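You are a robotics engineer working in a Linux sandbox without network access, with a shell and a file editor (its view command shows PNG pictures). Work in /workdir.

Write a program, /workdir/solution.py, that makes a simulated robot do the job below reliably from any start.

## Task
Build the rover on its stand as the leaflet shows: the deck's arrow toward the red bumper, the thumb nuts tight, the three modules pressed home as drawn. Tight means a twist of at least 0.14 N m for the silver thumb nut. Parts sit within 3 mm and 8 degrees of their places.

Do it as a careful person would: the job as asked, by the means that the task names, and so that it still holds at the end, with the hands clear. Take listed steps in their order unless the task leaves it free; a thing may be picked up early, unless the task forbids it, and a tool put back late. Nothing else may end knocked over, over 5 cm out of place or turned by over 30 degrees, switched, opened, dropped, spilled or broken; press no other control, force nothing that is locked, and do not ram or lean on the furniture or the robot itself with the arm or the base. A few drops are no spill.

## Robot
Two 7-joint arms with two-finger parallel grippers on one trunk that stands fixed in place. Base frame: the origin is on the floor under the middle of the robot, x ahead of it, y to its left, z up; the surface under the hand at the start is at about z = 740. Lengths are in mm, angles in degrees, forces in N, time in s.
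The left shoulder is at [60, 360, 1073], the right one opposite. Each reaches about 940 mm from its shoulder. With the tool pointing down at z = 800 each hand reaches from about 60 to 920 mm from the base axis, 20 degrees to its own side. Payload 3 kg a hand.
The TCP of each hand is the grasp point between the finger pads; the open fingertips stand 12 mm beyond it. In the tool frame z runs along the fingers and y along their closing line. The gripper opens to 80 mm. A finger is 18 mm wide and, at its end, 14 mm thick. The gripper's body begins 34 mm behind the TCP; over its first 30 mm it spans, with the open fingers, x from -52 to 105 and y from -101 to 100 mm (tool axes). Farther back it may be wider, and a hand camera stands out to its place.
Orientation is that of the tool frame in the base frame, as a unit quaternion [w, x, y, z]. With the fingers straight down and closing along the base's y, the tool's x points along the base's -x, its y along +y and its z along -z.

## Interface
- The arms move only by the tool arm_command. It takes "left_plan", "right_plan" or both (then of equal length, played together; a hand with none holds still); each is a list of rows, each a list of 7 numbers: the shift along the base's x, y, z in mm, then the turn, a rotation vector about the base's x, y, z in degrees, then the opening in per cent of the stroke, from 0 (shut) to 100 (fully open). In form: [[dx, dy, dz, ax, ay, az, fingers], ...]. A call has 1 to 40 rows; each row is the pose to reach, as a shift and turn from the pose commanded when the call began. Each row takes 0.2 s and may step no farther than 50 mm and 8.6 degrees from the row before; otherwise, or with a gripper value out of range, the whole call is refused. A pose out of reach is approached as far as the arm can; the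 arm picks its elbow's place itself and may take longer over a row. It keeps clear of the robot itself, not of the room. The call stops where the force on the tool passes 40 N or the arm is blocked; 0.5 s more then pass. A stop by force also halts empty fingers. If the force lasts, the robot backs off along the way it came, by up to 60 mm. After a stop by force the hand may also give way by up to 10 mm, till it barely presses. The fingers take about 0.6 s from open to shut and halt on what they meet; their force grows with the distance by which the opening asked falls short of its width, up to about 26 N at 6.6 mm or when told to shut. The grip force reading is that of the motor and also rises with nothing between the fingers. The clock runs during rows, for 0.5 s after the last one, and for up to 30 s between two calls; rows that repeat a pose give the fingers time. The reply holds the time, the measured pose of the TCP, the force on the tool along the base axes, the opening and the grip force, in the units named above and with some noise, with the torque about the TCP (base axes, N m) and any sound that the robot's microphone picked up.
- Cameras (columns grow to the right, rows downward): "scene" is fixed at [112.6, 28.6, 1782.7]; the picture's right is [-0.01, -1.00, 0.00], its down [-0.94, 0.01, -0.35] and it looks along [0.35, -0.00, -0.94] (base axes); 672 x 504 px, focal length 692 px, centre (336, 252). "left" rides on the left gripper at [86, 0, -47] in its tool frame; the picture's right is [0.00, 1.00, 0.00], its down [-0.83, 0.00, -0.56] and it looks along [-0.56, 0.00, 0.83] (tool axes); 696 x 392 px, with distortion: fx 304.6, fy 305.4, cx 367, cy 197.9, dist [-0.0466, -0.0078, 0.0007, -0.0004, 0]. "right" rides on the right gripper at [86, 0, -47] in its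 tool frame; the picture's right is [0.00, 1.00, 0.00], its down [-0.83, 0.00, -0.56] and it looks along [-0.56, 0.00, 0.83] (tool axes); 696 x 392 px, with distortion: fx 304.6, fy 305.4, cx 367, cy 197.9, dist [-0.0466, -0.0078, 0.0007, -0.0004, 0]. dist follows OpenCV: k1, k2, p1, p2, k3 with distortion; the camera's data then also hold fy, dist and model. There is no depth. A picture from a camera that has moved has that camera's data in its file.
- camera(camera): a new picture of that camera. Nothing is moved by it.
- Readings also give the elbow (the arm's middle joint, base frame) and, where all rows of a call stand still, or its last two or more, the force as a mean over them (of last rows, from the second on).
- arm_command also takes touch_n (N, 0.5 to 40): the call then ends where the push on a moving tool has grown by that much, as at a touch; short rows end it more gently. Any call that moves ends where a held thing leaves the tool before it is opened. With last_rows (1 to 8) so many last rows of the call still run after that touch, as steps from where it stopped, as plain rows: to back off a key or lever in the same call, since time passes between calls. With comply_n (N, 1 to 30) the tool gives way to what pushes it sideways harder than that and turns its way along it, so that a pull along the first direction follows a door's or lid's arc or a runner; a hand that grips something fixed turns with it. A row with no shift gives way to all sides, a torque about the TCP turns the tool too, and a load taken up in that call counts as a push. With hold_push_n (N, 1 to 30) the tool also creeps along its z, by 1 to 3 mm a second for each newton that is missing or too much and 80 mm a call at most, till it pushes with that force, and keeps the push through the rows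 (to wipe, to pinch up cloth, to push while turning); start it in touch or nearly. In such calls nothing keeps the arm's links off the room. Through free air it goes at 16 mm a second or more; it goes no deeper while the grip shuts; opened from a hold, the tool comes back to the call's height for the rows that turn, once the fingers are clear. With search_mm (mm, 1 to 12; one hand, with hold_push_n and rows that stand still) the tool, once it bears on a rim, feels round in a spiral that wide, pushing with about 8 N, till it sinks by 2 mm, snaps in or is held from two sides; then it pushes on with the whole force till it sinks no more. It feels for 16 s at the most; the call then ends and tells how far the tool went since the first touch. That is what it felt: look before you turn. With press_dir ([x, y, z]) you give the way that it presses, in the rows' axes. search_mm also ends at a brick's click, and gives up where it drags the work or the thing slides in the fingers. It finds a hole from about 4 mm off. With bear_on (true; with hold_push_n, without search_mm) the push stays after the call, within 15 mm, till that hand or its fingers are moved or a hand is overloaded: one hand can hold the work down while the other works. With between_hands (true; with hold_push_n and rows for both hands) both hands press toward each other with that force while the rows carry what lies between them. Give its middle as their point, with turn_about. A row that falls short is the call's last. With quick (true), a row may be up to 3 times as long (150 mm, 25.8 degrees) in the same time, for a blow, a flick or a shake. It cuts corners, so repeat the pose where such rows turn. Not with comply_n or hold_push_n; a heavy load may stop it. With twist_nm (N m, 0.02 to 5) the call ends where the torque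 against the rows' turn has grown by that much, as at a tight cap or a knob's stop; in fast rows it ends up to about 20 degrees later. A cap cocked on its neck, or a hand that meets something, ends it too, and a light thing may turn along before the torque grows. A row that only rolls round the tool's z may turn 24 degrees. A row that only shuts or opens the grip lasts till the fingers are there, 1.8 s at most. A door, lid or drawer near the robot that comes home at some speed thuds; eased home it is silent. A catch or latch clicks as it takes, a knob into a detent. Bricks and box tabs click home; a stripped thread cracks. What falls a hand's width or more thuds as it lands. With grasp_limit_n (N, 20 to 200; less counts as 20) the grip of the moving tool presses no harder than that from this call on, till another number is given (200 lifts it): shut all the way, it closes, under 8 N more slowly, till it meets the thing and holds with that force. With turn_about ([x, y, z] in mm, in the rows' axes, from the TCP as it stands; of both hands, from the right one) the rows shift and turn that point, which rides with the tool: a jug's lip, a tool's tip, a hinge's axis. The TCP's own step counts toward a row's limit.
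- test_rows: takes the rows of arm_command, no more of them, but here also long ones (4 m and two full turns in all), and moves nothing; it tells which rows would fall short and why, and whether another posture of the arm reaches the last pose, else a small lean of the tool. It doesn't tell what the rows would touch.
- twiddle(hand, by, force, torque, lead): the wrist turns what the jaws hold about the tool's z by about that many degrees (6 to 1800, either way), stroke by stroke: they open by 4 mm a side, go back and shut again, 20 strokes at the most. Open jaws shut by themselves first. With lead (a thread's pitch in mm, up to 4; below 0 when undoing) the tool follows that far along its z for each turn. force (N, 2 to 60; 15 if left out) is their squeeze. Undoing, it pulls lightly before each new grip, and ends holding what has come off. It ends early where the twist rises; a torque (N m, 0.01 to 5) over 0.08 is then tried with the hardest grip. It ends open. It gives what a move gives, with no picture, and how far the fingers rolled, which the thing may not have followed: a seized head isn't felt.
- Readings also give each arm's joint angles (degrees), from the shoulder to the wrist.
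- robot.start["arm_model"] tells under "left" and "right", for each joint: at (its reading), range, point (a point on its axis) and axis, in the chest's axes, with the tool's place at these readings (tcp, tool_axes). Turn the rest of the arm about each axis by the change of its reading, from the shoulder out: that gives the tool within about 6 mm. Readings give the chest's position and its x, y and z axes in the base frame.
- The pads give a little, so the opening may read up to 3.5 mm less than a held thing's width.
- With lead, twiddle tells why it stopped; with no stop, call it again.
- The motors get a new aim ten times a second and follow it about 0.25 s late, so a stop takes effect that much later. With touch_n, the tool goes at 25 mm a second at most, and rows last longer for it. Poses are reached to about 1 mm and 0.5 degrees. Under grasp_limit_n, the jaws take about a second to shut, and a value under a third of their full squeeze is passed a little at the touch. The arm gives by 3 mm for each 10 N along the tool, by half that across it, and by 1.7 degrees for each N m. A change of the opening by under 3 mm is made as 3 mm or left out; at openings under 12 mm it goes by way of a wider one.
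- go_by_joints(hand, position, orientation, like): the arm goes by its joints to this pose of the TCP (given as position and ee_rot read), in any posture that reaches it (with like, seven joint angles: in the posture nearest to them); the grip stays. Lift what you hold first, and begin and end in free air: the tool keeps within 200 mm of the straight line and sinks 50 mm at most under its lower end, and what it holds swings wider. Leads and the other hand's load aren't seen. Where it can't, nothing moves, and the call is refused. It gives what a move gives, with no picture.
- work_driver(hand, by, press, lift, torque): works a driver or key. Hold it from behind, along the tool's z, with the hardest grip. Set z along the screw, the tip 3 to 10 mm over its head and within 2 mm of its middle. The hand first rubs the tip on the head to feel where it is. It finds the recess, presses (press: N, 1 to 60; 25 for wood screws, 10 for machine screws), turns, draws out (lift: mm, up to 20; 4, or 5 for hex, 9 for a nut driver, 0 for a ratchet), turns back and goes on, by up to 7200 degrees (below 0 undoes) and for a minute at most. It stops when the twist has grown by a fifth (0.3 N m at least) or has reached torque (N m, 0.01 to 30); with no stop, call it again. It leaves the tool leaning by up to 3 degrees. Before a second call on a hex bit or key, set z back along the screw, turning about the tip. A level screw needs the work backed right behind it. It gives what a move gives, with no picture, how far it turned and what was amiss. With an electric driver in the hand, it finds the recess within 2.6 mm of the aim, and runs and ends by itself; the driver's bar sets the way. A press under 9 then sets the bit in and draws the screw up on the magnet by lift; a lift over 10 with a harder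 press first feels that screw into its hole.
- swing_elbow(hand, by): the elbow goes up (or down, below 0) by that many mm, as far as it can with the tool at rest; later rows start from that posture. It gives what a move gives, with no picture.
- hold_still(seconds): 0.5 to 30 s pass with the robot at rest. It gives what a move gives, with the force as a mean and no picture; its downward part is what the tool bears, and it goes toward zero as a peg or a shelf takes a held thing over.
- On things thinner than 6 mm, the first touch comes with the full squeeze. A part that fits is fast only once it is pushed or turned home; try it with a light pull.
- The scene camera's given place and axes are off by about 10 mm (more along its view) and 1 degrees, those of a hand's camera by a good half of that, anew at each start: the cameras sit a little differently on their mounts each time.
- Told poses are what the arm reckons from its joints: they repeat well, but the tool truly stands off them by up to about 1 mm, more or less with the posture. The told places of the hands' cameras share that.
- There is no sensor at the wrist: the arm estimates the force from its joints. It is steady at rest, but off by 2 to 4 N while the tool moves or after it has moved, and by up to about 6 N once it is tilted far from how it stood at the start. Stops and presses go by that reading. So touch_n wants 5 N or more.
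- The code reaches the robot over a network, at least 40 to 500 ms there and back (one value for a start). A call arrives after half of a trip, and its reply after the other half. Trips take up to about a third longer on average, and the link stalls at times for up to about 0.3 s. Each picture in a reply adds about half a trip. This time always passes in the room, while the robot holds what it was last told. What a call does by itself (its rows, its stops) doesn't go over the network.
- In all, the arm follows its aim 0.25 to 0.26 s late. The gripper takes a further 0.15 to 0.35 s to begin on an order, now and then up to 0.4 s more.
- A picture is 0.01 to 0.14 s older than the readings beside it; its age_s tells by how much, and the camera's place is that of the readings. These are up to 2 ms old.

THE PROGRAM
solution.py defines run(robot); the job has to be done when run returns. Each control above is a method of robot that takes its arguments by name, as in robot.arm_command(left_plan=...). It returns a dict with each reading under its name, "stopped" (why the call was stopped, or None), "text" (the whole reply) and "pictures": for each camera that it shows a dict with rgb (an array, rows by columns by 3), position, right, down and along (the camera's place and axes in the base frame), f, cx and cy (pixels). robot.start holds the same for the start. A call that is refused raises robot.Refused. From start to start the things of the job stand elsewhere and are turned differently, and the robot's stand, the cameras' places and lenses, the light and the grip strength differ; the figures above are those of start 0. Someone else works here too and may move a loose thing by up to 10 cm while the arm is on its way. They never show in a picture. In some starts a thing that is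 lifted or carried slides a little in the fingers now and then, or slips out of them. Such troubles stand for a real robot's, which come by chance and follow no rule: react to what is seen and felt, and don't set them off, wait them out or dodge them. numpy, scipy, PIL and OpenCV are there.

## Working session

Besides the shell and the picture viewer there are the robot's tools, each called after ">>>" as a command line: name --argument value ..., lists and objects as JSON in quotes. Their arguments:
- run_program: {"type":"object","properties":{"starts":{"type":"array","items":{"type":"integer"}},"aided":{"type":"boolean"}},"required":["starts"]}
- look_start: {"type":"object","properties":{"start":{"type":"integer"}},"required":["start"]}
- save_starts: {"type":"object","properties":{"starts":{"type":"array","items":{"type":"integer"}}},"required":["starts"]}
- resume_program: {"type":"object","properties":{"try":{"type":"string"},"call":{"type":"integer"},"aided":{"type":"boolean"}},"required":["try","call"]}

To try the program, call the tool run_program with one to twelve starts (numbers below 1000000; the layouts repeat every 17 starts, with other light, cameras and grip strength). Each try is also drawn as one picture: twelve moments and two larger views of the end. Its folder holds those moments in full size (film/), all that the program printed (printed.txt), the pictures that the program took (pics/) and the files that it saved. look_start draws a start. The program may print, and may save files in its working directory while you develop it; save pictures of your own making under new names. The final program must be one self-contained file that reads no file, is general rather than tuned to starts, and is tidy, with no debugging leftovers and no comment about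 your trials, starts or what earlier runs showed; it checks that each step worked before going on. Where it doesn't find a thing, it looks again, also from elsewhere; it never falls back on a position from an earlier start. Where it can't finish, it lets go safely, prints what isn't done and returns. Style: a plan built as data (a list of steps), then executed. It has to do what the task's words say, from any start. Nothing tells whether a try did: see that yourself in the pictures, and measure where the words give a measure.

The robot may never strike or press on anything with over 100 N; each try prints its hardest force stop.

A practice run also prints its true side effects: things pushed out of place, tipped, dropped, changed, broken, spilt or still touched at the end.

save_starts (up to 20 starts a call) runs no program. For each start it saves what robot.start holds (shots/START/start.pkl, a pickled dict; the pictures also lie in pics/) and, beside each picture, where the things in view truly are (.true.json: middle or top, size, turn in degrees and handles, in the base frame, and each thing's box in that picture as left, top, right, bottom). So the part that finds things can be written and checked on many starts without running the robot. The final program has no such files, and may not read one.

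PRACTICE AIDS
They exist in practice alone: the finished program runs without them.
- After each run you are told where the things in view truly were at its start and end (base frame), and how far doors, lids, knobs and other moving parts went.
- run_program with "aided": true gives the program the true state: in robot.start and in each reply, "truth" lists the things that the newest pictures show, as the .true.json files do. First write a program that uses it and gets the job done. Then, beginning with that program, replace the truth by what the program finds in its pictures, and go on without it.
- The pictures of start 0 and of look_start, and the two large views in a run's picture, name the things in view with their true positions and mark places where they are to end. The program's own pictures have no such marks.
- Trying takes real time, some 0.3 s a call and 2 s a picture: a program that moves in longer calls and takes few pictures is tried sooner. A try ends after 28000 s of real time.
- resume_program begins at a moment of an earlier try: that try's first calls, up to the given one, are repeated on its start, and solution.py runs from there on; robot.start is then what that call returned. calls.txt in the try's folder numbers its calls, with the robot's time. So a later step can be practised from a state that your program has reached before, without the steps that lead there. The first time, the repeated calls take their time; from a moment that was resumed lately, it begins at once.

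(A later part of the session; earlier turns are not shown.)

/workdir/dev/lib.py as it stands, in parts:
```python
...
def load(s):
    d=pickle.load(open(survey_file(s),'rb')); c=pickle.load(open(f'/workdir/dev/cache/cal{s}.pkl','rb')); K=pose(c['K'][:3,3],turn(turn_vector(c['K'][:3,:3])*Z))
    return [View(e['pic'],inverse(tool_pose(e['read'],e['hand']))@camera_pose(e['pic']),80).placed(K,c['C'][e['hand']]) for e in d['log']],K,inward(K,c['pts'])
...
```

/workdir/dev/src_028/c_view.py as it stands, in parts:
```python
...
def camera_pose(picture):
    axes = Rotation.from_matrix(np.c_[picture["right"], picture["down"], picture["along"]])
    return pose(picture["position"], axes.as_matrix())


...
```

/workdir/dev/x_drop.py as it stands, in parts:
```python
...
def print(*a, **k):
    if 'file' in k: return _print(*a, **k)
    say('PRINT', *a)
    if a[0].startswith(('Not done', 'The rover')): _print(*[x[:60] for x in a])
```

```bash
cd /workdir/dev; cat src/j_job.py
```

```text
# ---------------------------------------------------------------- the steps of the job

# Where a part belongs, how far above that it begins to go in, the heights at which it may be let go, how far
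# it may stand proud till it is made fast, and whether it is a push fit.
Seat = namedtuple("Seat", "name kind pose entry drops proud plugged", defaults=[(0,), 0, False])
PROBES = [0 * X] + [far * turn(a * Z) @ X for far in (0.8, 1.6) for a in (0, 180, 90, 270, 45, 225, 135, 315)]
LEVEL = (10, 10, 0.01, 0.001, 0.001, 3)
TIPPING_PUSH, FIRM_PUSH, HARDEST_PUSH = 10, 19, 31
TIGHT, NUT_GRIP, WRIST_STROKE = 0.16, 32, 282


def goals_of(seat):
    return [(0.25 * k, moved(seat.pose, drop * Z)) for k, drop in enumerate(seat.drops)]


def rolled(tool, start, end):
    """Tool poses, a row apart, that turn clockwise from one angle to another."""
    count = max(1, int(np.ceil(abs(end - start) / 23.6)))
    return list(stepped(tool, np.outer(np.linspace(start, end, count + 1), np.r_[0 * Z, -Z])))


class Builder(Hands):
    """Each step either does its part of the job and sees that it is done, or raises a Setback and can be tried anew."""

    def find_kit(self):
        """Finds the mat from above, then calibrates the cameras and finds all that lies about from near by."""
        views, score = [], 0
        for ahead, aside in ((520, 220), (640, 260), (420, 300)):
            if score < 0.9:
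                for arm in self.arms:
                    arm.frame = np.eye(4)
                    arm.swing(self.lookout(arm, ahead, aside)) or arm.slide(self.lookout(arm, ahead, aside))
                views += [arm.look() for arm in self.arms]
                frame, score = locate_kit(views)
        if score < 0.7:
            raise Setback("the kit isn't in sight")
        frame = frame @ fit(FIXTURES, np.eye(4), [view.placed(frame, np.eye(4)) for view in views],
                            (), LEVEL, (8, 5, 3))[0]
        self.scene = Scene([(LEAFLET, pose((0, 230, 139), turn(60 * X)))])
        for arm in self.arms:
            arm.frame = frame
        self.working = self.arms[0]
        sweeps = [(arm, self.sweep(arm)) for arm in self.arms[::-1]]
        points = []
        for arm, views in sweeps:
            arm.correction, seen = calibrate(views)
            points.append(seen)
        for doubt, reaches in ((LEVEL, (28, 18, 11, 7)), ((10, 10, 10, 0.001, 0.001, 3), (4, 2, 1.5))):
            views = [view.placed(frame, arm.correction) for arm, views in sweeps for view in views]
            shift, share = fit(FIXTURES, np.eye(4), views, (), doubt, reaches)
            frame = frame @ shift
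        if share < 0.4:
            raise Setback("the pictures don't agree on where the kit is")
        views = [view.placed(frame, arm.correction) for arm, views in sweeps for view in views]
        for arm in self.arms:
            arm.frame = frame
        self.scene = Scene(locate_leaflet(views, inward(frame, np.concatenate(points))) + locate_clutter(views))
        self.scene.things.append(Thing(KINDS["deck"],
                                       fit(DECK, pose(DECK_ON_RAILS), views, (), LEVEL, (12, 7, 4, 2))[0]))
        self.scene.update(views)

    def find_parts(self):
        """Looks for the parts that are missing: where they were, at odd spots, and then all over the table."""
        for wide in (False, True):
            if wide and self.scene.missing():
                turned = RANDOM.uniform(-30, 30)
                self.scene.update([view for arm in self.by_turn() for view in self.sweep(arm, turned)])
            for _ in range(4):
                if self.scene.missing() and self.scene.leads:
                    spot, radius = self.scene.leads.pop(0)
                    self.scene.update(self.look_round(spot, 3 + radius // 60, (130 + radius, 190 + radius)),
                                      spot, radius)

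    def review(self, spot):
        """After a setback: frees the hand, looks at what lies round the spot, and finds what has gone missing."""
        if self.scene and self.scene.things:
            self.recover()
            self.follow_board()
            if spot is not None:
                self.scene.update(self.look_round(spot, 3, (190, 240)), spot, 90)
            self.find_parts()

    def follow_board(self):
        """Looks whether the work board, which lies loose, has been shifted, and keeps the frame on it."""
        views = self.look_round(np.array([0, -70, PLATE_TOP]), 3, (250, 290))
        riders = [(CHASSIS, np.eye(4))] + self.scene.bodies()[1:]
        still = fit(BOARD, np.eye(4), views, riders, (0.3, 0.03), (2,))[1]
        guesses = pose(sorted(itertools.product(range(-60, 61, 20), range(-60, 61, 20), [0]), key=length))
        wide = (fit(FIXTURES, guess, views, (), LEVEL, (28, 18, 11))[0] for guess in guesses if still < 0.35)
        for guess in itertools.chain([np.eye(4)], wide):
            shift, share = fit(BOARD, guess, views, [(shape, guess @ at) for shape, at in riders], LEVEL, (12, 7, 4, 2))
            if share > max(still + 0.15, 0.55):
                for arm in self.arms:
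                    arm.frame = arm.frame @ shift
                return self.scene.leave_behind(inverse(shift))

    def locate_seat(self, seat, views, others):
        """Where a seat is by these pictures of the chassis or of the deck, which both have a little play."""
        shape, home = (DECK, DECK_SEAT.pose) if seat.pose[2, 3] > DECK_TOP else (CHASSIS, np.eye(4))
        others = [body for body in others if body[0] not in (shape, FIXTURES)]
        near = fit(shape, home, views, others, (0.5, 0.5, 0.4, 0.005, 0.005, 0.1), (5, 3, 2))
        far = fit(shape, home, views, others, (3, 3, 0.4, 0.005, 0.005, 0.3), (15, 10, 6, 3, 2))
        found, share = far if far[1] > near[1] + 0.05 else near
        return found @ inverse(home) @ seat.pose if share > 0.25 else seat.pose

    def make_room(self, seats):
        """Sets aside the parts that the growing rover would put out of reach."""
        for number, seat in enumerate(seats):
            built = [(earlier.kind.shape, earlier.pose) for earlier in seats[:number]]
            if not built or seats[number - 1].kind is seat.kind:
                continue
            for _ in range(2 * seat.kind.count + 2):
                if not any(self.move_away(thing) or self.free_up(thing) for thing in self.hemmed_in(seat, built)):
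                    break

    def hemmed_in(self, seat, built):
        """The parts for a seat that lie near the chassis and will be hard to fetch once these bodies are there."""
        for thing in self.scene.loose(seat.kind):
            if np.all(abs(thing.spot[:2] - 25 * Y[:2]) < (215, 150)) and thing.stopovers < 2:
                later = self.scene.relief(thing).plus(built)
                if not best_transfer(thing.kind, thing.pose, goals_of(seat), later, self.arms, 2.5):
                    yield thing

    def move_away(self, thing):
        """Takes a part to a free place from which it can be fetched later; tells whether there was a way."""
        number = [seat.kind for seat in SEATS].index(thing.kind)
        relief = self.scene.relief(thing)
        later = relief.plus([(seat.kind.shape, seat.pose) for seat in SEATS[:number]] + [thing.body])
        transfer = best_stopover(thing.kind, thing.pose, goals_of(SEATS[number]), relief, self.by_turn(), later)
        if transfer:
            self.shift(thing, transfer)
        return bool(transfer)

    def free_up(self, thing):
        """Makes room round a part: sets a neighbour aside, or drags the part out; tells whether there was a way."""
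        if any(self.move_away(other) for other in self.scene.neighbours(thing)):
            return True
        if not self.drag(thing):
            return False
        self.review(thing.spot)
        return True

    def shift(self, thing, transfer):
        self.take(thing, transfer)
        thing.stopovers += 1
        self.set_down(transfer.arm, transfer.put)

    def fetch(self, seat):
        """Takes the handiest part for a seat, setting it down in between where one grasp won't do."""
        goals = goals_of(seat)
        for _ in range(5):
            options = []
            urgent = [thing for thing in self.scene.obstacles(seat) if thing.kind is seat.kind]
            for thing in sorted(self.scene.loose(seat.kind),
                                key=lambda thing: (thing not in urgent, length(thing.spot))):
                direct = best_transfer(seat.kind, thing.pose, goals, self.scene.relief(thing), self.by_turn())
                options.append((direct.cost if direct else np.inf, thing, direct))
                if options[-1][0] < 2.2:
                    break
            for cost, thing, direct in sorted(options, key=lambda option: (option[1] not in urgent, option[0])):
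                relief, detour = self.scene.relief(thing), None
                if cost > 3 + 2 * thing.stopovers:
                    detour = best_stopover(seat.kind, thing.pose, goals, relief, self.by_turn(), relief)
                if detour and detour.cost / 2 + 1 < cost:
                    self.shift(thing, detour)
                    break
                if direct:
                    self.take(thing, direct)
                    return direct
            else:
                if not any(self.free_up(thing) for _, thing, _ in options):
                    break
        raise Setback(f"no {seat.kind.name} lies where a hand can take it", options[0][1].spot if options else None)

    def line_up(self, arm, seat):
        """Brings the load over its seat, by pictures that show both; gives the tool's pose for the part at home."""
        for _ in range(4):
            view = self.study_load(arm)
            load = view.tool @ arm.held
            home = self.locate_seat(seat, [view], self.scene.bodies(arm.load) + [(seat.kind.shape, load)])
            tool = likest(seat.kind, load, at_height(home, seat.pose[2, 3])) @ inverse(arm.held)
            hover = moved(tool, (seat.entry + 12) * Z)
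            mm, degrees = apart(view.tool, hover)
            if mm < 3 and degrees < 4:
                return tool
            lowest = moved(tool[None], (max(seat.drops) + 2) * Z)
            if np.isinf(arm.strain(lowest) + crowding(self.scene.relief(arm.load), lowest, view.opening)):
                break
            arm.slide(hover, 8)
        raise Setback(f"the {seat.kind.name} sits badly in the fingers")

    def push(self, arm, lowest, rim=np.inf, on_rim=HARDEST_PUSH, tipping=0 * X):
        """Pushes down, a little more each time, till something snaps in; above the height of a rim, less hard.

        A hard push beyond the end of the stand tips the rover; given the way of that, the hand braces against it.
        """
        lean = 0.2 * unit((inward(arm.frame, arm.linkage.points[0]) - arm.tool[:3, 3]) * (1, 1, 0))
        in_line = arm.tool[:3, 3]
        for _ in range(28):
            at, force, home = arm.tool[:3, 3], arm.reading("wrist_force")[2], arm.snapped
            if at[2] < lowest or force > (on_rim if at[2] > rim else HARDEST_PUSH):
                break
            if force < TIPPING_PUSH:
                in_line = at
            brace = -tipping * np.clip((at - in_line) @ tipping - 0.1, 0, 1.5)
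            if not arm.play([moved(arm.aim, 1.3 * (lean - Z) + brace)]) or home:
                break

    def ease(self, arm):
        """Takes the load off the hand where it is."""
        arm.slide(pose(arm.tool[:3, 3], arm.aim[:3, :3]), 3)

    def lower_in(self, arm, seat, drop):
        """Feels for the way into a loose seat, in ever wider rings, and lowers the load till it is a drop from home."""
        for number, probe in enumerate(PROBES):
            if number % 3 == 0:
                tool = self.line_up(arm, seat)
            arm.settle(moved(tool, turn_onto(X, tool[:3, 0] * (1, 1, 0)) @ probe + (seat.entry + 2) * Z))
            arm.sink(tool[2, 3] + drop + 0.2)
            if arm.tool[2, 3] - tool[2, 3] < max(drop + 3, seat.entry - 8):
                return
            arm.slide(moved(tool, (seat.entry + (12 if number % 3 == 2 else 2)) * Z), 4)
        raise Setback(f"the {seat.kind.name} didn't go into its place", seat.pose[:3, 3])

    def plug_in(self, arm, seat):
        """Pushes a module into its socket, trying a little to the sides where it stays on the rim."""
        for number, probe in enumerate(PROBES[:9]):
            tool = self.line_up(arm, seat)
            rim = tool[2, 3] + seat.entry - 1.4
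            arm.settle(moved(tool, 1.5 * turn_onto(X, tool[:3, 0] * (1, 1, 0)) @ probe + (seat.entry + 2) * Z))
            self.push(arm, tool[2, 3] - 3, rim, FIRM_PUSH + number, np.sign(seat.pose[0, 3]) * X)
            if arm.snapped or arm.tool[2, 3] < rim:
                return
            arm.slide(moved(tool, (seat.entry + 12) * Z), 4)
        raise Setback(f"the {seat.kind.name} didn't go into its socket", seat.pose[:3, 3])

    def place(self, seat):
        """Fetches a part, puts it in its seat and looks whether it is there."""
        for thing in self.scene.loose(seat.kind):
            if sits_in(seat, thing.pose, seat.pose) and not self.scene.seated(seat):
                thing.seat = seat
        if self.scene.seated(seat):
            return
        for _ in range(4):
            others = [thing for thing in self.scene.obstacles(seat) if thing.kind is not seat.kind]
            if not any(self.move_away(thing) or self.free_up(thing) for thing in others):
                break
        transfer = self.fetch(seat)
        arm, thing = transfer.arm, transfer.arm.load
        drop = (transfer.put.tool @ transfer.held)[2, 3] - seat.pose[2, 3]
        self.travel(arm, moved(transfer.put.tool, (seat.entry + 12 - drop) * Z))
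        arm.snapped = False
        if seat.plugged:
            self.plug_in(arm, seat)
        else:
            self.lower_in(arm, seat, drop)
        self.ease(arm)
        self.let_go(arm, transfer.put.opening)
        thing.pose, thing.seat, thing.fast = likest(seat.kind, thing.pose, seat.pose), seat, arm.snapped
        if not thing.fast:
            self.approve(seat, [arm.look()])

    def seen_in(self, seat, views, finished=False):
        """Whether these pictures show a part in its seat; if so, they also tell how proud it stands."""
        thing, kind = self.scene.seated(seat), seat.kind
        home = self.locate_seat(seat, views, self.scene.bodies())
        findings = [confirm(kind, moved(home, high * Z), views, self.scene.bodies(thing), (1.5, 3))
                    for high in np.arange(0, seat.proud + 1, 2.5)]
        best = max(filter(None, findings), key=merit, default=None)
        if not (best and plausible(best) and sits_in(seat, best.pose, home, finished)):
            return False
        proud = np.clip(best.pose[2, 3] - home[2, 3], 0, seat.proud)
        thing.pose = likest(kind, thing.pose, at_height(home, seat.pose[2, 3] + proud))
        return True

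    def approve(self, seat, views):
        """Sees that a part that isn't fast yet is in its seat, taking more pictures where these leave a doubt."""
        thing = self.scene.seated(seat)
        if not self.seen_in(seat, views):
            views = self.look_round(thing.spot, 3, NEAR, thing)
            if not self.seen_in(seat, views):
                thing.seat = None
                self.refind(thing, views)
                raise Setback(f"the {seat.name} doesn't sit in its place")

    def look_over(self):
        return [view for x in (-45, 45) for view in self.look_round(np.array([x, 0, 65]), 2, (210, 250))]

    def inspect(self, seats):
        """Looks these seats over from all sides, and mends what is amiss."""
        views = self.look_over()
        for seat in filter(self.scene.seated, seats):
            self.approve(seat, views)
        for seat in seats:
            self.place(seat)

    def seen_home(self, seat):
        thing = self.scene.seated(seat)
        return self.seen_in(seat, self.look_round(thing.spot, 3, NEAR, thing), finished=True)

    def sign_off(self, seats):
        """Looks the finished rover over."""
        views = self.look_over()
        for seat in seats:
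            if not (self.seen_in(seat, views, finished=True) or self.seen_home(seat)):
                raise Setback(f"the {seat.name} isn't seen in its place")

    def over_nut(self, seat, opening):
        """Sets open jaws round a nut, the wrist wound back for a long stroke; gives the arm and the tool's pose."""
        tools = pose(seat.pose[:3, 3] + (FINGERTIP + 2) * Z, np.array([tool_axes(yaw) for yaw in range(0, 360, 6)]))
        options = []
        for arm in self.by_turn():
            joints, way = arm.linkage.solve(arm.frame @ tools)[0][:, 6], arm.linkage.axes[6] @ arm.linkage.tool[:3, 2]
            wound_back = abs(joints - (arm.linkage.low[6] + 20 if way > 0 else arm.linkage.high[6] - 20))
            options.append((np.median(arm.strain(tools)) + 0.3 * len(options), arm, tools[wound_back.argmin()]))
        _, arm, tool = min(options, key=lambda option: option[0])
        self.travel(arm, moved(tool, 35 * Z))
        arm.set_jaws(opening)
        view, nut = arm.look(), self.scene.seated(seat)
        seen, share = fit(NUT, nut.pose, [view], self.scene.bodies(nut), (1, 1, 0.1, 0.1, 0.1, 0.1), (8, 5, 3, 2))
        tool = moved(tool, np.clip(seen[:3, 3] - nut.pose[:3, 3], -1.5, 1.5) * (0.6, 0.6, 0) * (share > 0.5))
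        if not arm.settle(tool, 0.5, touch_n=14):
            raise Setback("the fingers met something beside the thumb nut", nut.spot)
        return arm, tool

    def stroke(self, arm, tool, start, end, opening):
        """Turns a nut from one angle to another and opens the jaws.

        Gives the tool's pose, better centred, and the twist that the nut bore: by how much the wrist's reading fell
        as the jaws opened, for the reading's error stays the same while the arm stands still.
        """
        arm.play(rolled(tool, start, start))
        if not -2.5 < arm.grip(NUT_GRIP) - 2 * NUT.high[0] < 1.5:
            arm.set_jaws(opening)
            raise Setback("the jaws missed the thumb nut")
        gripped = [arm.tool]
        turned = arm.play(rolled(moved(tool, -1.5 * Z), start, end))
        gripped.append(arm.tool)
        twist = arm.reading("wrist_torque")[2]
        arm.set_jaws(opening)
        if not turned:
            raise Setback("the wrist was stopped while turning the thumb nut")
        for held in gripped:
            tool = moved(tool, 0.6 * held[:3, 1] * (1, 1, 0) * np.clip(-inward(held, tool[:3, 3])[1], -1, 1))
        return tool, twist - arm.reading("wrist_torque")[2]

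    def tighten(self, seat):
        """Runs a nut down in long strokes till the pads slip on it, then measures in short ones that it is tight."""
        self.place(seat)
        nut, opening = self.scene.seated(seat), 2 * NUT.high[0] + 6
        for strokes in (9, 2, 4):
            arm, tool = self.over_nut(seat, opening)
            for _ in range(strokes):
                tool, _ = self.stroke(arm, tool, 0, WRIST_STROKE, opening)
                arm.play(rolled(moved(tool, 2 * Z), WRIST_STROKE, 0))
            twists = []
            while len(twists) < 12 and not nut.fast:
                tool, twist = self.stroke(arm, tool, 7 * len(twists), 7 * len(twists) + 8, opening)
                twists.append(twist)
                nut.fast = np.sum(np.array(twists) >= TIGHT) > 1
            self.let_go(arm, opening)
            if nut.fast:
                nut.pose = at_height(nut.pose, seat.pose[2, 3])
                return
            self.approve(seat, [arm.look()])
        raise Setback(f"the {seat.name} doesn't come tight")

    def point_at(self, arm, spot, lean=0):
        """Brings the shut fingertips just over what stands at a spot, the hand turned and leaning to its own side."""
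        tool = pose(spot, tool_axes(90 - 90 * arm.outside, -lean)) @ pose((-9 * np.sign(lean), 0, -FINGERTIP))
        tool = moved(tool, (3 - headroom(self.scene.relief().wider[2], finger_points(tool[None], 0))[0]) * Z)
        self.travel(arm, moved(tool, 35 * Z), 0)
        if not arm.settle(tool, 0.5):
            raise Setback(f"the {arm.side} hand was stopped over the rover", spot)
        return tool

    @contextmanager
    def holding_down(self, arm, spot):
        """Keeps one hand's fingertips on the rover while the other hand works."""
        self.point_at(arm, spot, 25)
        arm.slide(moved(arm.aim, -4 * Z), 2)
        self.working = None
        try:
            yield
        finally:
            self.withdraw()
            self.working = arm
            self.let_go(arm, 0)

    def press(self, seat):
        """Presses a module that hasn't snapped in yet home with the fingertips, while the far end is held down."""
        self.place(seat)
        thing, spot = self.scene.seated(seat), seat.pose[:3, 3]
        if thing.fast:
            return
        helper, arm = self.arms if spot[0] >= 0 else self.arms[::-1]
        with self.holding_down(helper, spot * (-1, 1, 1)) if spot[0] else nullcontext():
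            arm.snapped = False
            self.push(arm, self.point_at(arm, thing.pose[:3, 3])[2, 3] - seat.proud - 7)
            firm = arm.reading("wrist_force")[2] > HARDEST_PUSH
            self.ease(arm)
            self.let_go(arm, 0)
        if not (arm.snapped or firm and self.seen_home(seat)):
            self.approve(seat, [self.working.look()])
            raise Setback(f"the {seat.name} hasn't gone home")
        thing.pose, thing.fast = seat.pose, True


def sits_in(seat, where, home, finished=False):
    """Whether a part is in its seat; till it is made fast it may stand proud, and a push fit may be cocked too."""
    off = difference(home, likest(seat.kind, home, where))
    proud, cocked = (0, False) if finished else (seat.proud, seat.plugged)
    return length(off[:2]) < 2.4 + 1.6 * cocked and -2.4 < off[2] < proud + 2.4 and length(off[3:]) < 6 + 9 * cocked

def actions_for(seat):
    return [Builder.place] + [Builder.press] * seat.plugged + [Builder.tighten] * (seat.kind is KINDS["thumb nut"])


# ---------------------------------------------------------------- the plan

PLACES = ["rear left", "front left", "rear right", "front right"]
DRIVE_SEATS = [Seat(f"{place} wheel drive", KINDS["wheel drive"], pose((x, y, 52.7), turn(180 * Z * (y < 0))), 6.2)
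               for place, (x, y) in zip(PLACES, POCKETS)]
BATTERY_SEAT = Seat("battery", KINDS["battery"], pose(51.5 * Z), 6.2)
SPACER_SEATS = [Seat(f"{place} spacer", KINDS["spacer"], pose((x, y, 54)), 39, drops=(1, 7, 14, 22))
                for place, (x, y) in zip(PLACES, STUDS)]
DECK_SEAT = Seat("deck", KINDS["deck"], pose(DECK_TOP * Z), 15)
NUT_SEATS = [Seat(f"{place} thumb nut", KINDS["thumb nut"], pose((x, y, 75)), 12, drops=(4,), proud=5)
             for place, (x, y) in zip(PLACES, STUDS)]
MODULE_SEATS = [Seat(name, KINDS[name], pose(at), 7, proud=5, plugged=True) for name, at
                in (("controller", (80, 0, 80.4)), ("motor driver", (-78, 0, 81)), ("range sensor", (0, 0, 120)))]
UNDER_DECK, ON_TOP = DRIVE_SEATS + [BATTERY_SEAT] + SPACER_SEATS, [DECK_SEAT] + NUT_SEATS + MODULE_SEATS
SEATS = UNDER_DECK + ON_TOP

Step = namedtuple("Step", "name action arguments tries needed", defaults=[(), 10, True])


def steps_for(seats):
    return [Step(f"{action.__name__} the {seat.name}", action, [seat])
            for seat in seats for action in actions_for(seat)]


PLAN = [
    Step("find the kit", Builder.find_kit, tries=3),
    Step("find the parts", Builder.find_parts, tries=2, needed=False),
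    Step("make room round the chassis", Builder.make_room, [SEATS], tries=6, needed=False),
    *steps_for(UNDER_DECK),
    Step("check the parts under the deck", Builder.inspect, [UNDER_DECK]),
    *steps_for(ON_TOP),
    Step("check the rover", Builder.sign_off, [ON_TOP], tries=2),
]


def attempt(builder, step):
    """Carries a step out, anew after each setback; tells whether it worked."""
    spot = None
    for number in range(step.tries):
        try:
            if number:
                builder.review(spot)
            step.action(builder, *step.arguments)
            return True
        except (Setback, ValueError, builder.refused) as trouble:
            spot = getattr(trouble, "spot", None)
            print(f"{step.name}: {trouble}")
    return False


def run(robot):
    builder = Builder(robot)
    for number, step in enumerate(PLAN):
        if not attempt(builder, step) and step.needed:
            print("Not done:", ", ".join(step.name for step in PLAN[number:]))
            break
    else:
        print("The rover is built.")
    builder.withdraw()
```

```bash
cd /workdir; python - <<'E'
import cv2, glob, numpy as np, re
fs=[(int(f.split('/')[-1].split('_')[0]),f) for f in glob.glob('runs/028_start343/pics/*.png')]
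fs=sorted(x for x in fs if 1140<=x[0]<=1262)
out=[]
for n,f in fs:
    im=cv2.resize(cv2.imread(f),(348,196),interpolation=cv2.INTER_AREA); cv2.putText(im,f.split('/')[-1][:-4],(5,15),0,.5,(0,255,255),1); out.append(im)
while len(out)%5: out.append(0*out[0])
o=np.vstack([np.hstack(out[i:i+5]) for i in range(0,len(out),5)])
cv2.imwrite('v/a.jpg',o); print(o.shape)
E
```

```text
(784, 1740, 3)
```

View /workdir/v/a.jpg

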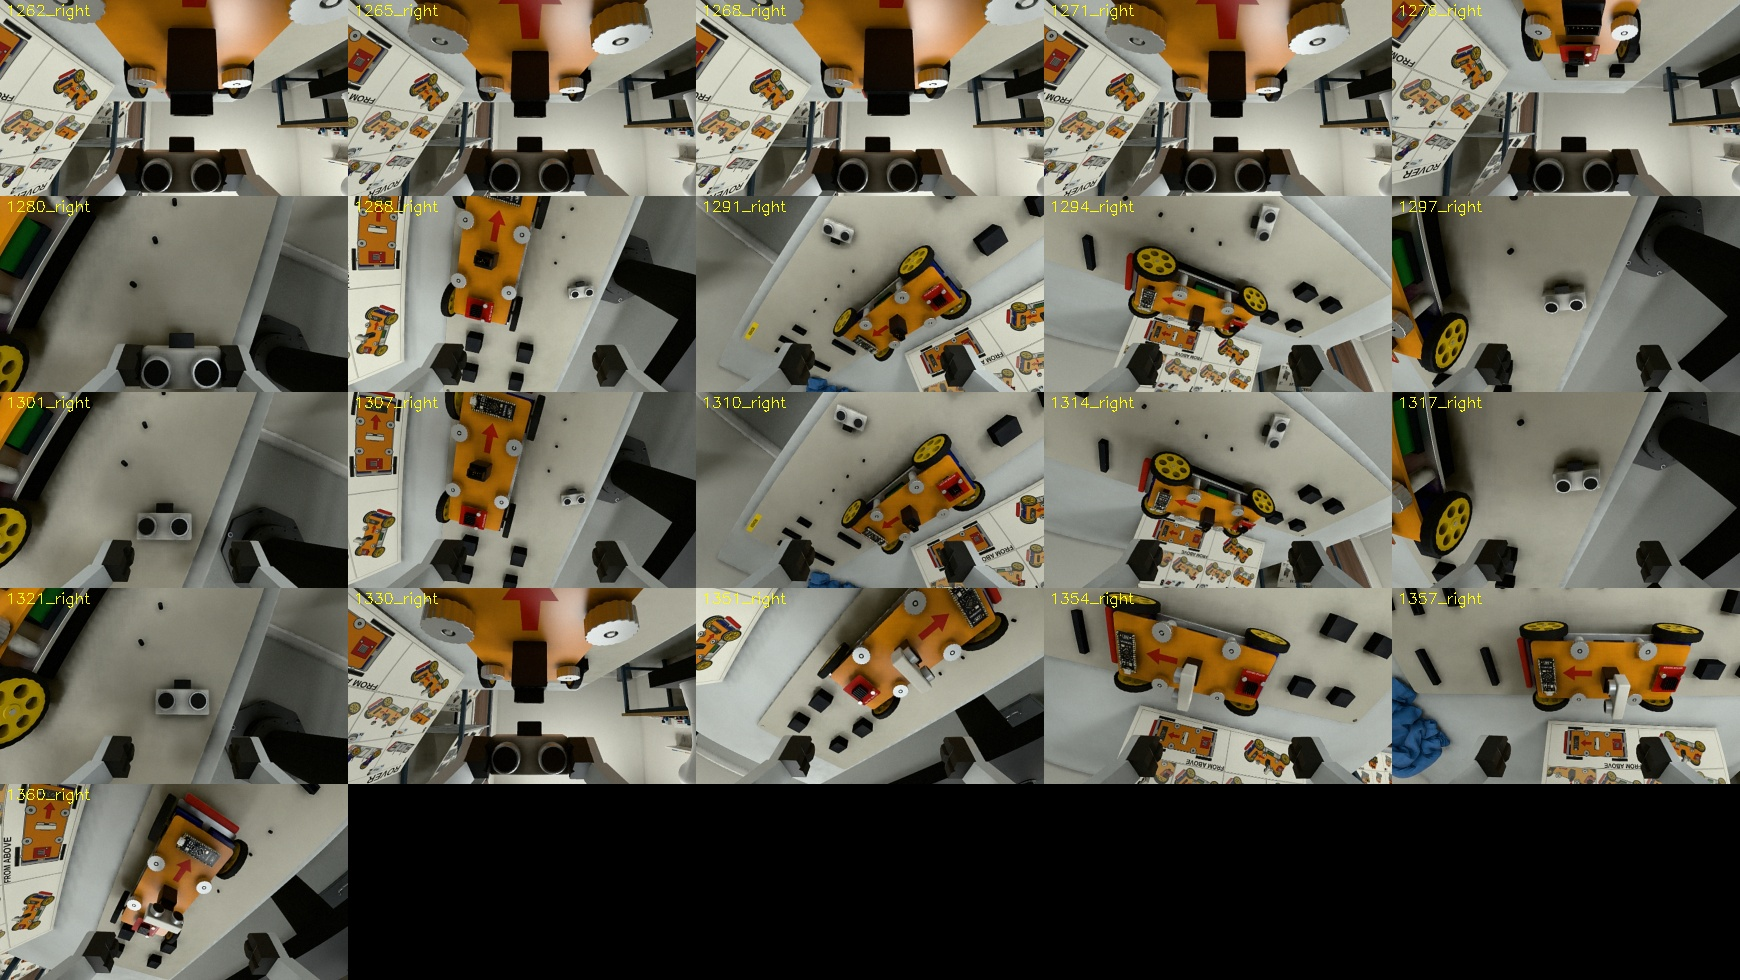

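```bash
cd /workdir; python - <<'E'
import cv2, glob, numpy as np, re, json
fs=[(int(f.split('/')[-1].split('_')[0]),f) for f in glob.glob('runs/028_start343/pics/*.png')]
fs=sorted(x for x in fs if 1262<=x[0])
out=[]
for n,f in fs:
    im=cv2.resize(cv2.imread(f),(348,196),interpolation=cv2.INTER_AREA); cv2.putText(im,f.split('/')[-1][:-4],(5,15),0,.5,(0,255,255),1); out.append(im)
    j=json.load(open(f[:-4]+'.json')); print(n, np.round(j['position'],1), np.round(j['along'],2))
while len(out)%5: out.append(0*out[0])
o=np.vstack([np.hstack(out[i:i+5]) for i in range(0,len(out),5)])
cv2.imwrite('v/a.jpg',o); print(o.shape)
E
```

```text
1262 [658.5 -67.8 852.3] [-0.    0.98 -0.19]
1265 [654.  -90.3 852.8] [-0.    0.98 -0.19]
1268 [658.8 -68.1 852.4] [-0.    0.98 -0.19]
1271 [654.6 -90.3 852.7] [-0.    0.98 -0.19]
1276 [658.4 -68.9 898. ] [-0.    0.98 -0.2 ]
1280 [502.   10.9 882.4] [ 0.08 -0.18 -0.98]
1288 [ 606.7  -34.3 1029. ] [-0.09  0.33 -0.94]
1291 [ 497.9  119.5 1005.1] [ 0.4  -0.4  -0.83]
1294 [431.2 -60.4 961.7] [ 0.67  0.39 -0.64]
1297 [509.9 -67.2 891.9] [-0.15  0.54 -0.83]
1301 [481.4  21.7 895.6] [ 0.07 -0.17 -0.98]
1307 [ 602.4  -58.  1028.5] [-0.09  0.33 -0.94]
1310 [ 492.    94.4 1005. ] [ 0.4  -0.39 -0.83]
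1314 [426.9 -85.6 961.6] [ 0.66  0.39 -0.64]
1317 [516.2 -43.3 891.3] [-0.15  0.54 -0.83]
1321 [488.3  43.3 895.6] [ 0.07 -0.17 -0.98]
1330 [654.5 -96.9 854.8] [-0.01  0.98 -0.19]
1351 [729.8 -19.3 992.7] [-0.41  0.39 -0.83]
1354 [550.7  23.6 992.9] [ 0.54  0.15 -0.83]
1357 [547.3 -38.2 992.4] [ 0.56  0.01 -0.83]
1360 [ 708.6 -126.7  992.6] [-0.29  0.48 -0.83]
(980, 1740, 3)
```

View /workdir/v/a.jpg

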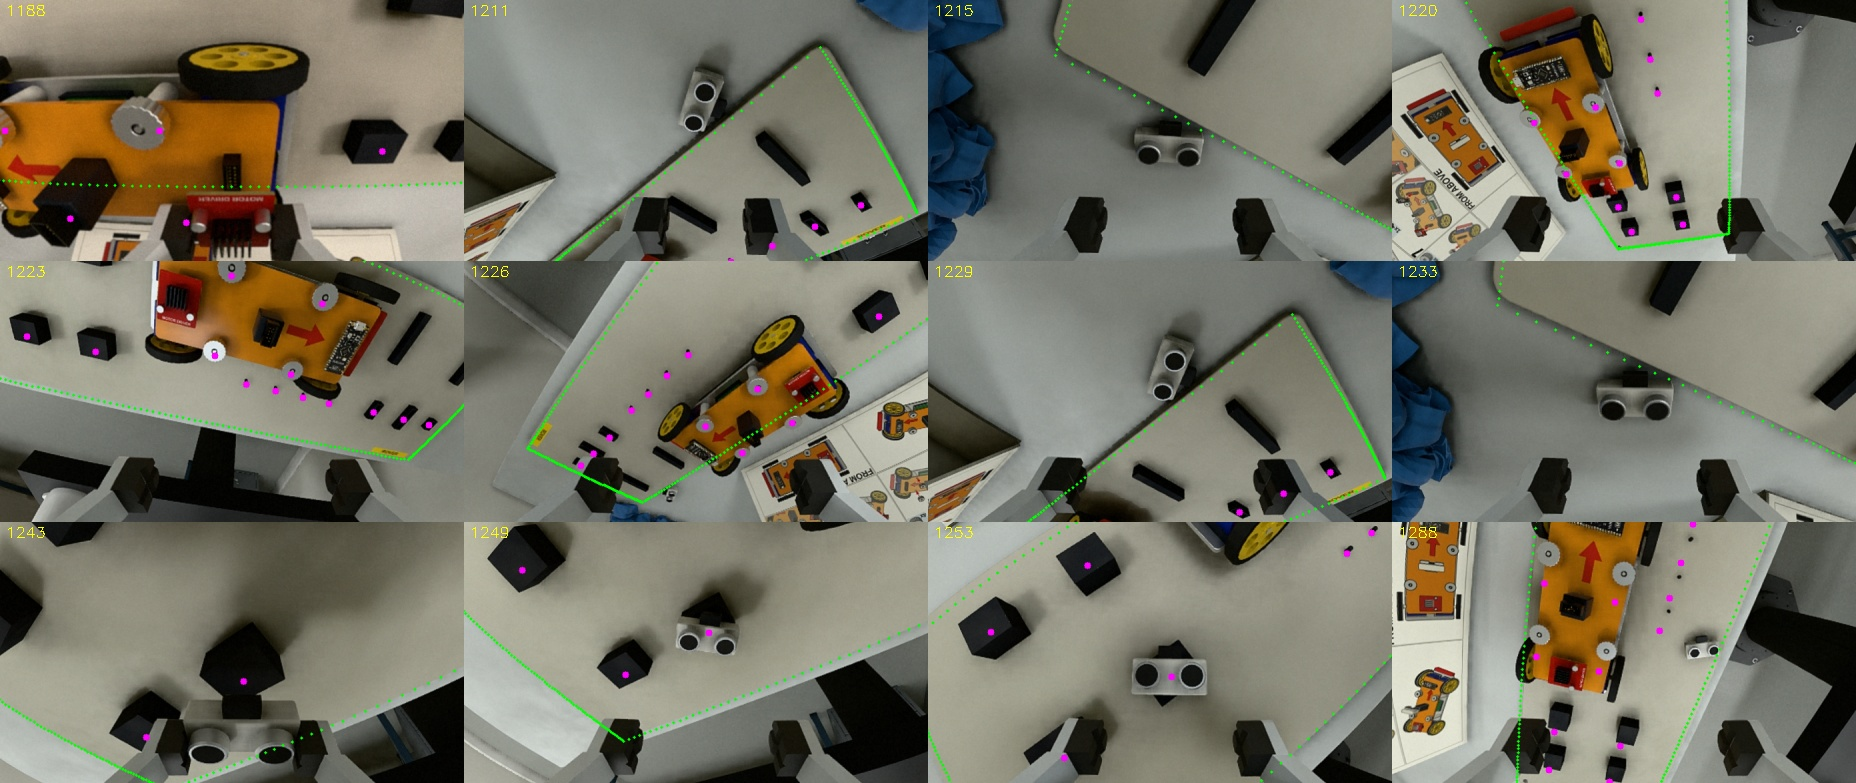

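```bash
cd /workdir; python - <<'E'
import cv2, glob, numpy as np, json
out=[]
def K(p): p=np.array(p,float); return np.c_[658+p[:,1],32-p[:,0],740+p[:,2]]
edge=np.concatenate([np.linspace(a,b,80) for a,b in zip([(-390,-195,8),(390,-195,8),(390,85,8),(-390,85,8)],[(390,-195,8),(390,85,8),(-390,85,8),(-390,-195,8)])])
marks=[(x,y,30) for x in(-280,-190) for y in (17.5,-92.5)]+[(10+45*i,-100,14) for i in range(4)]+[(x,y,80) for x in(-40,40) for y in(-36,36)]+[(x,-95,18) for x in (222,285,342)]
for n in (1188,1211,1215,1220,1223,1226,1229,1233,1243,1249,1253,1288):
    f=glob.glob(f'runs/028_start343/pics/{n}_*.png')[0]; im=cv2.imread(f); j=json.load(open(f[:-4]+'.json'))
    R=np.array([j['right'],j['down'],j['along']])
    for P,c,r in((edge,(0,255,0),2),(marks,(255,0,255),5)):
        q=(K(P)-j['position'])@R.T; q=q[q[:,2]>20]; u=q[:,:2]/q[:,2:]; u=u[(u**2).sum(1)<2.5]; r2=(u**2).sum(1,keepdims=True); u=u*(1+j['dist'][0]*r2+j['dist'][1]*r2**2)*j['f']+(j['cx'],j['cy'])
        for x,y in u: cv2.circle(im,(int(x),int(y)),r,c,-1)
    im=cv2.resize(im,(464,261),interpolation=cv2.INTER_AREA); cv2.putText(im,str(n),(5,15),0,.5,(0,255,255),1); out.append(im)
o=np.vstack([np.hstack(out[i:i+4]) for i in range(0,len(out),4)])
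cv2.imwrite('v/a.jpg',o); print(o.shape)
E
```

```text
(783, 1856, 3)
```

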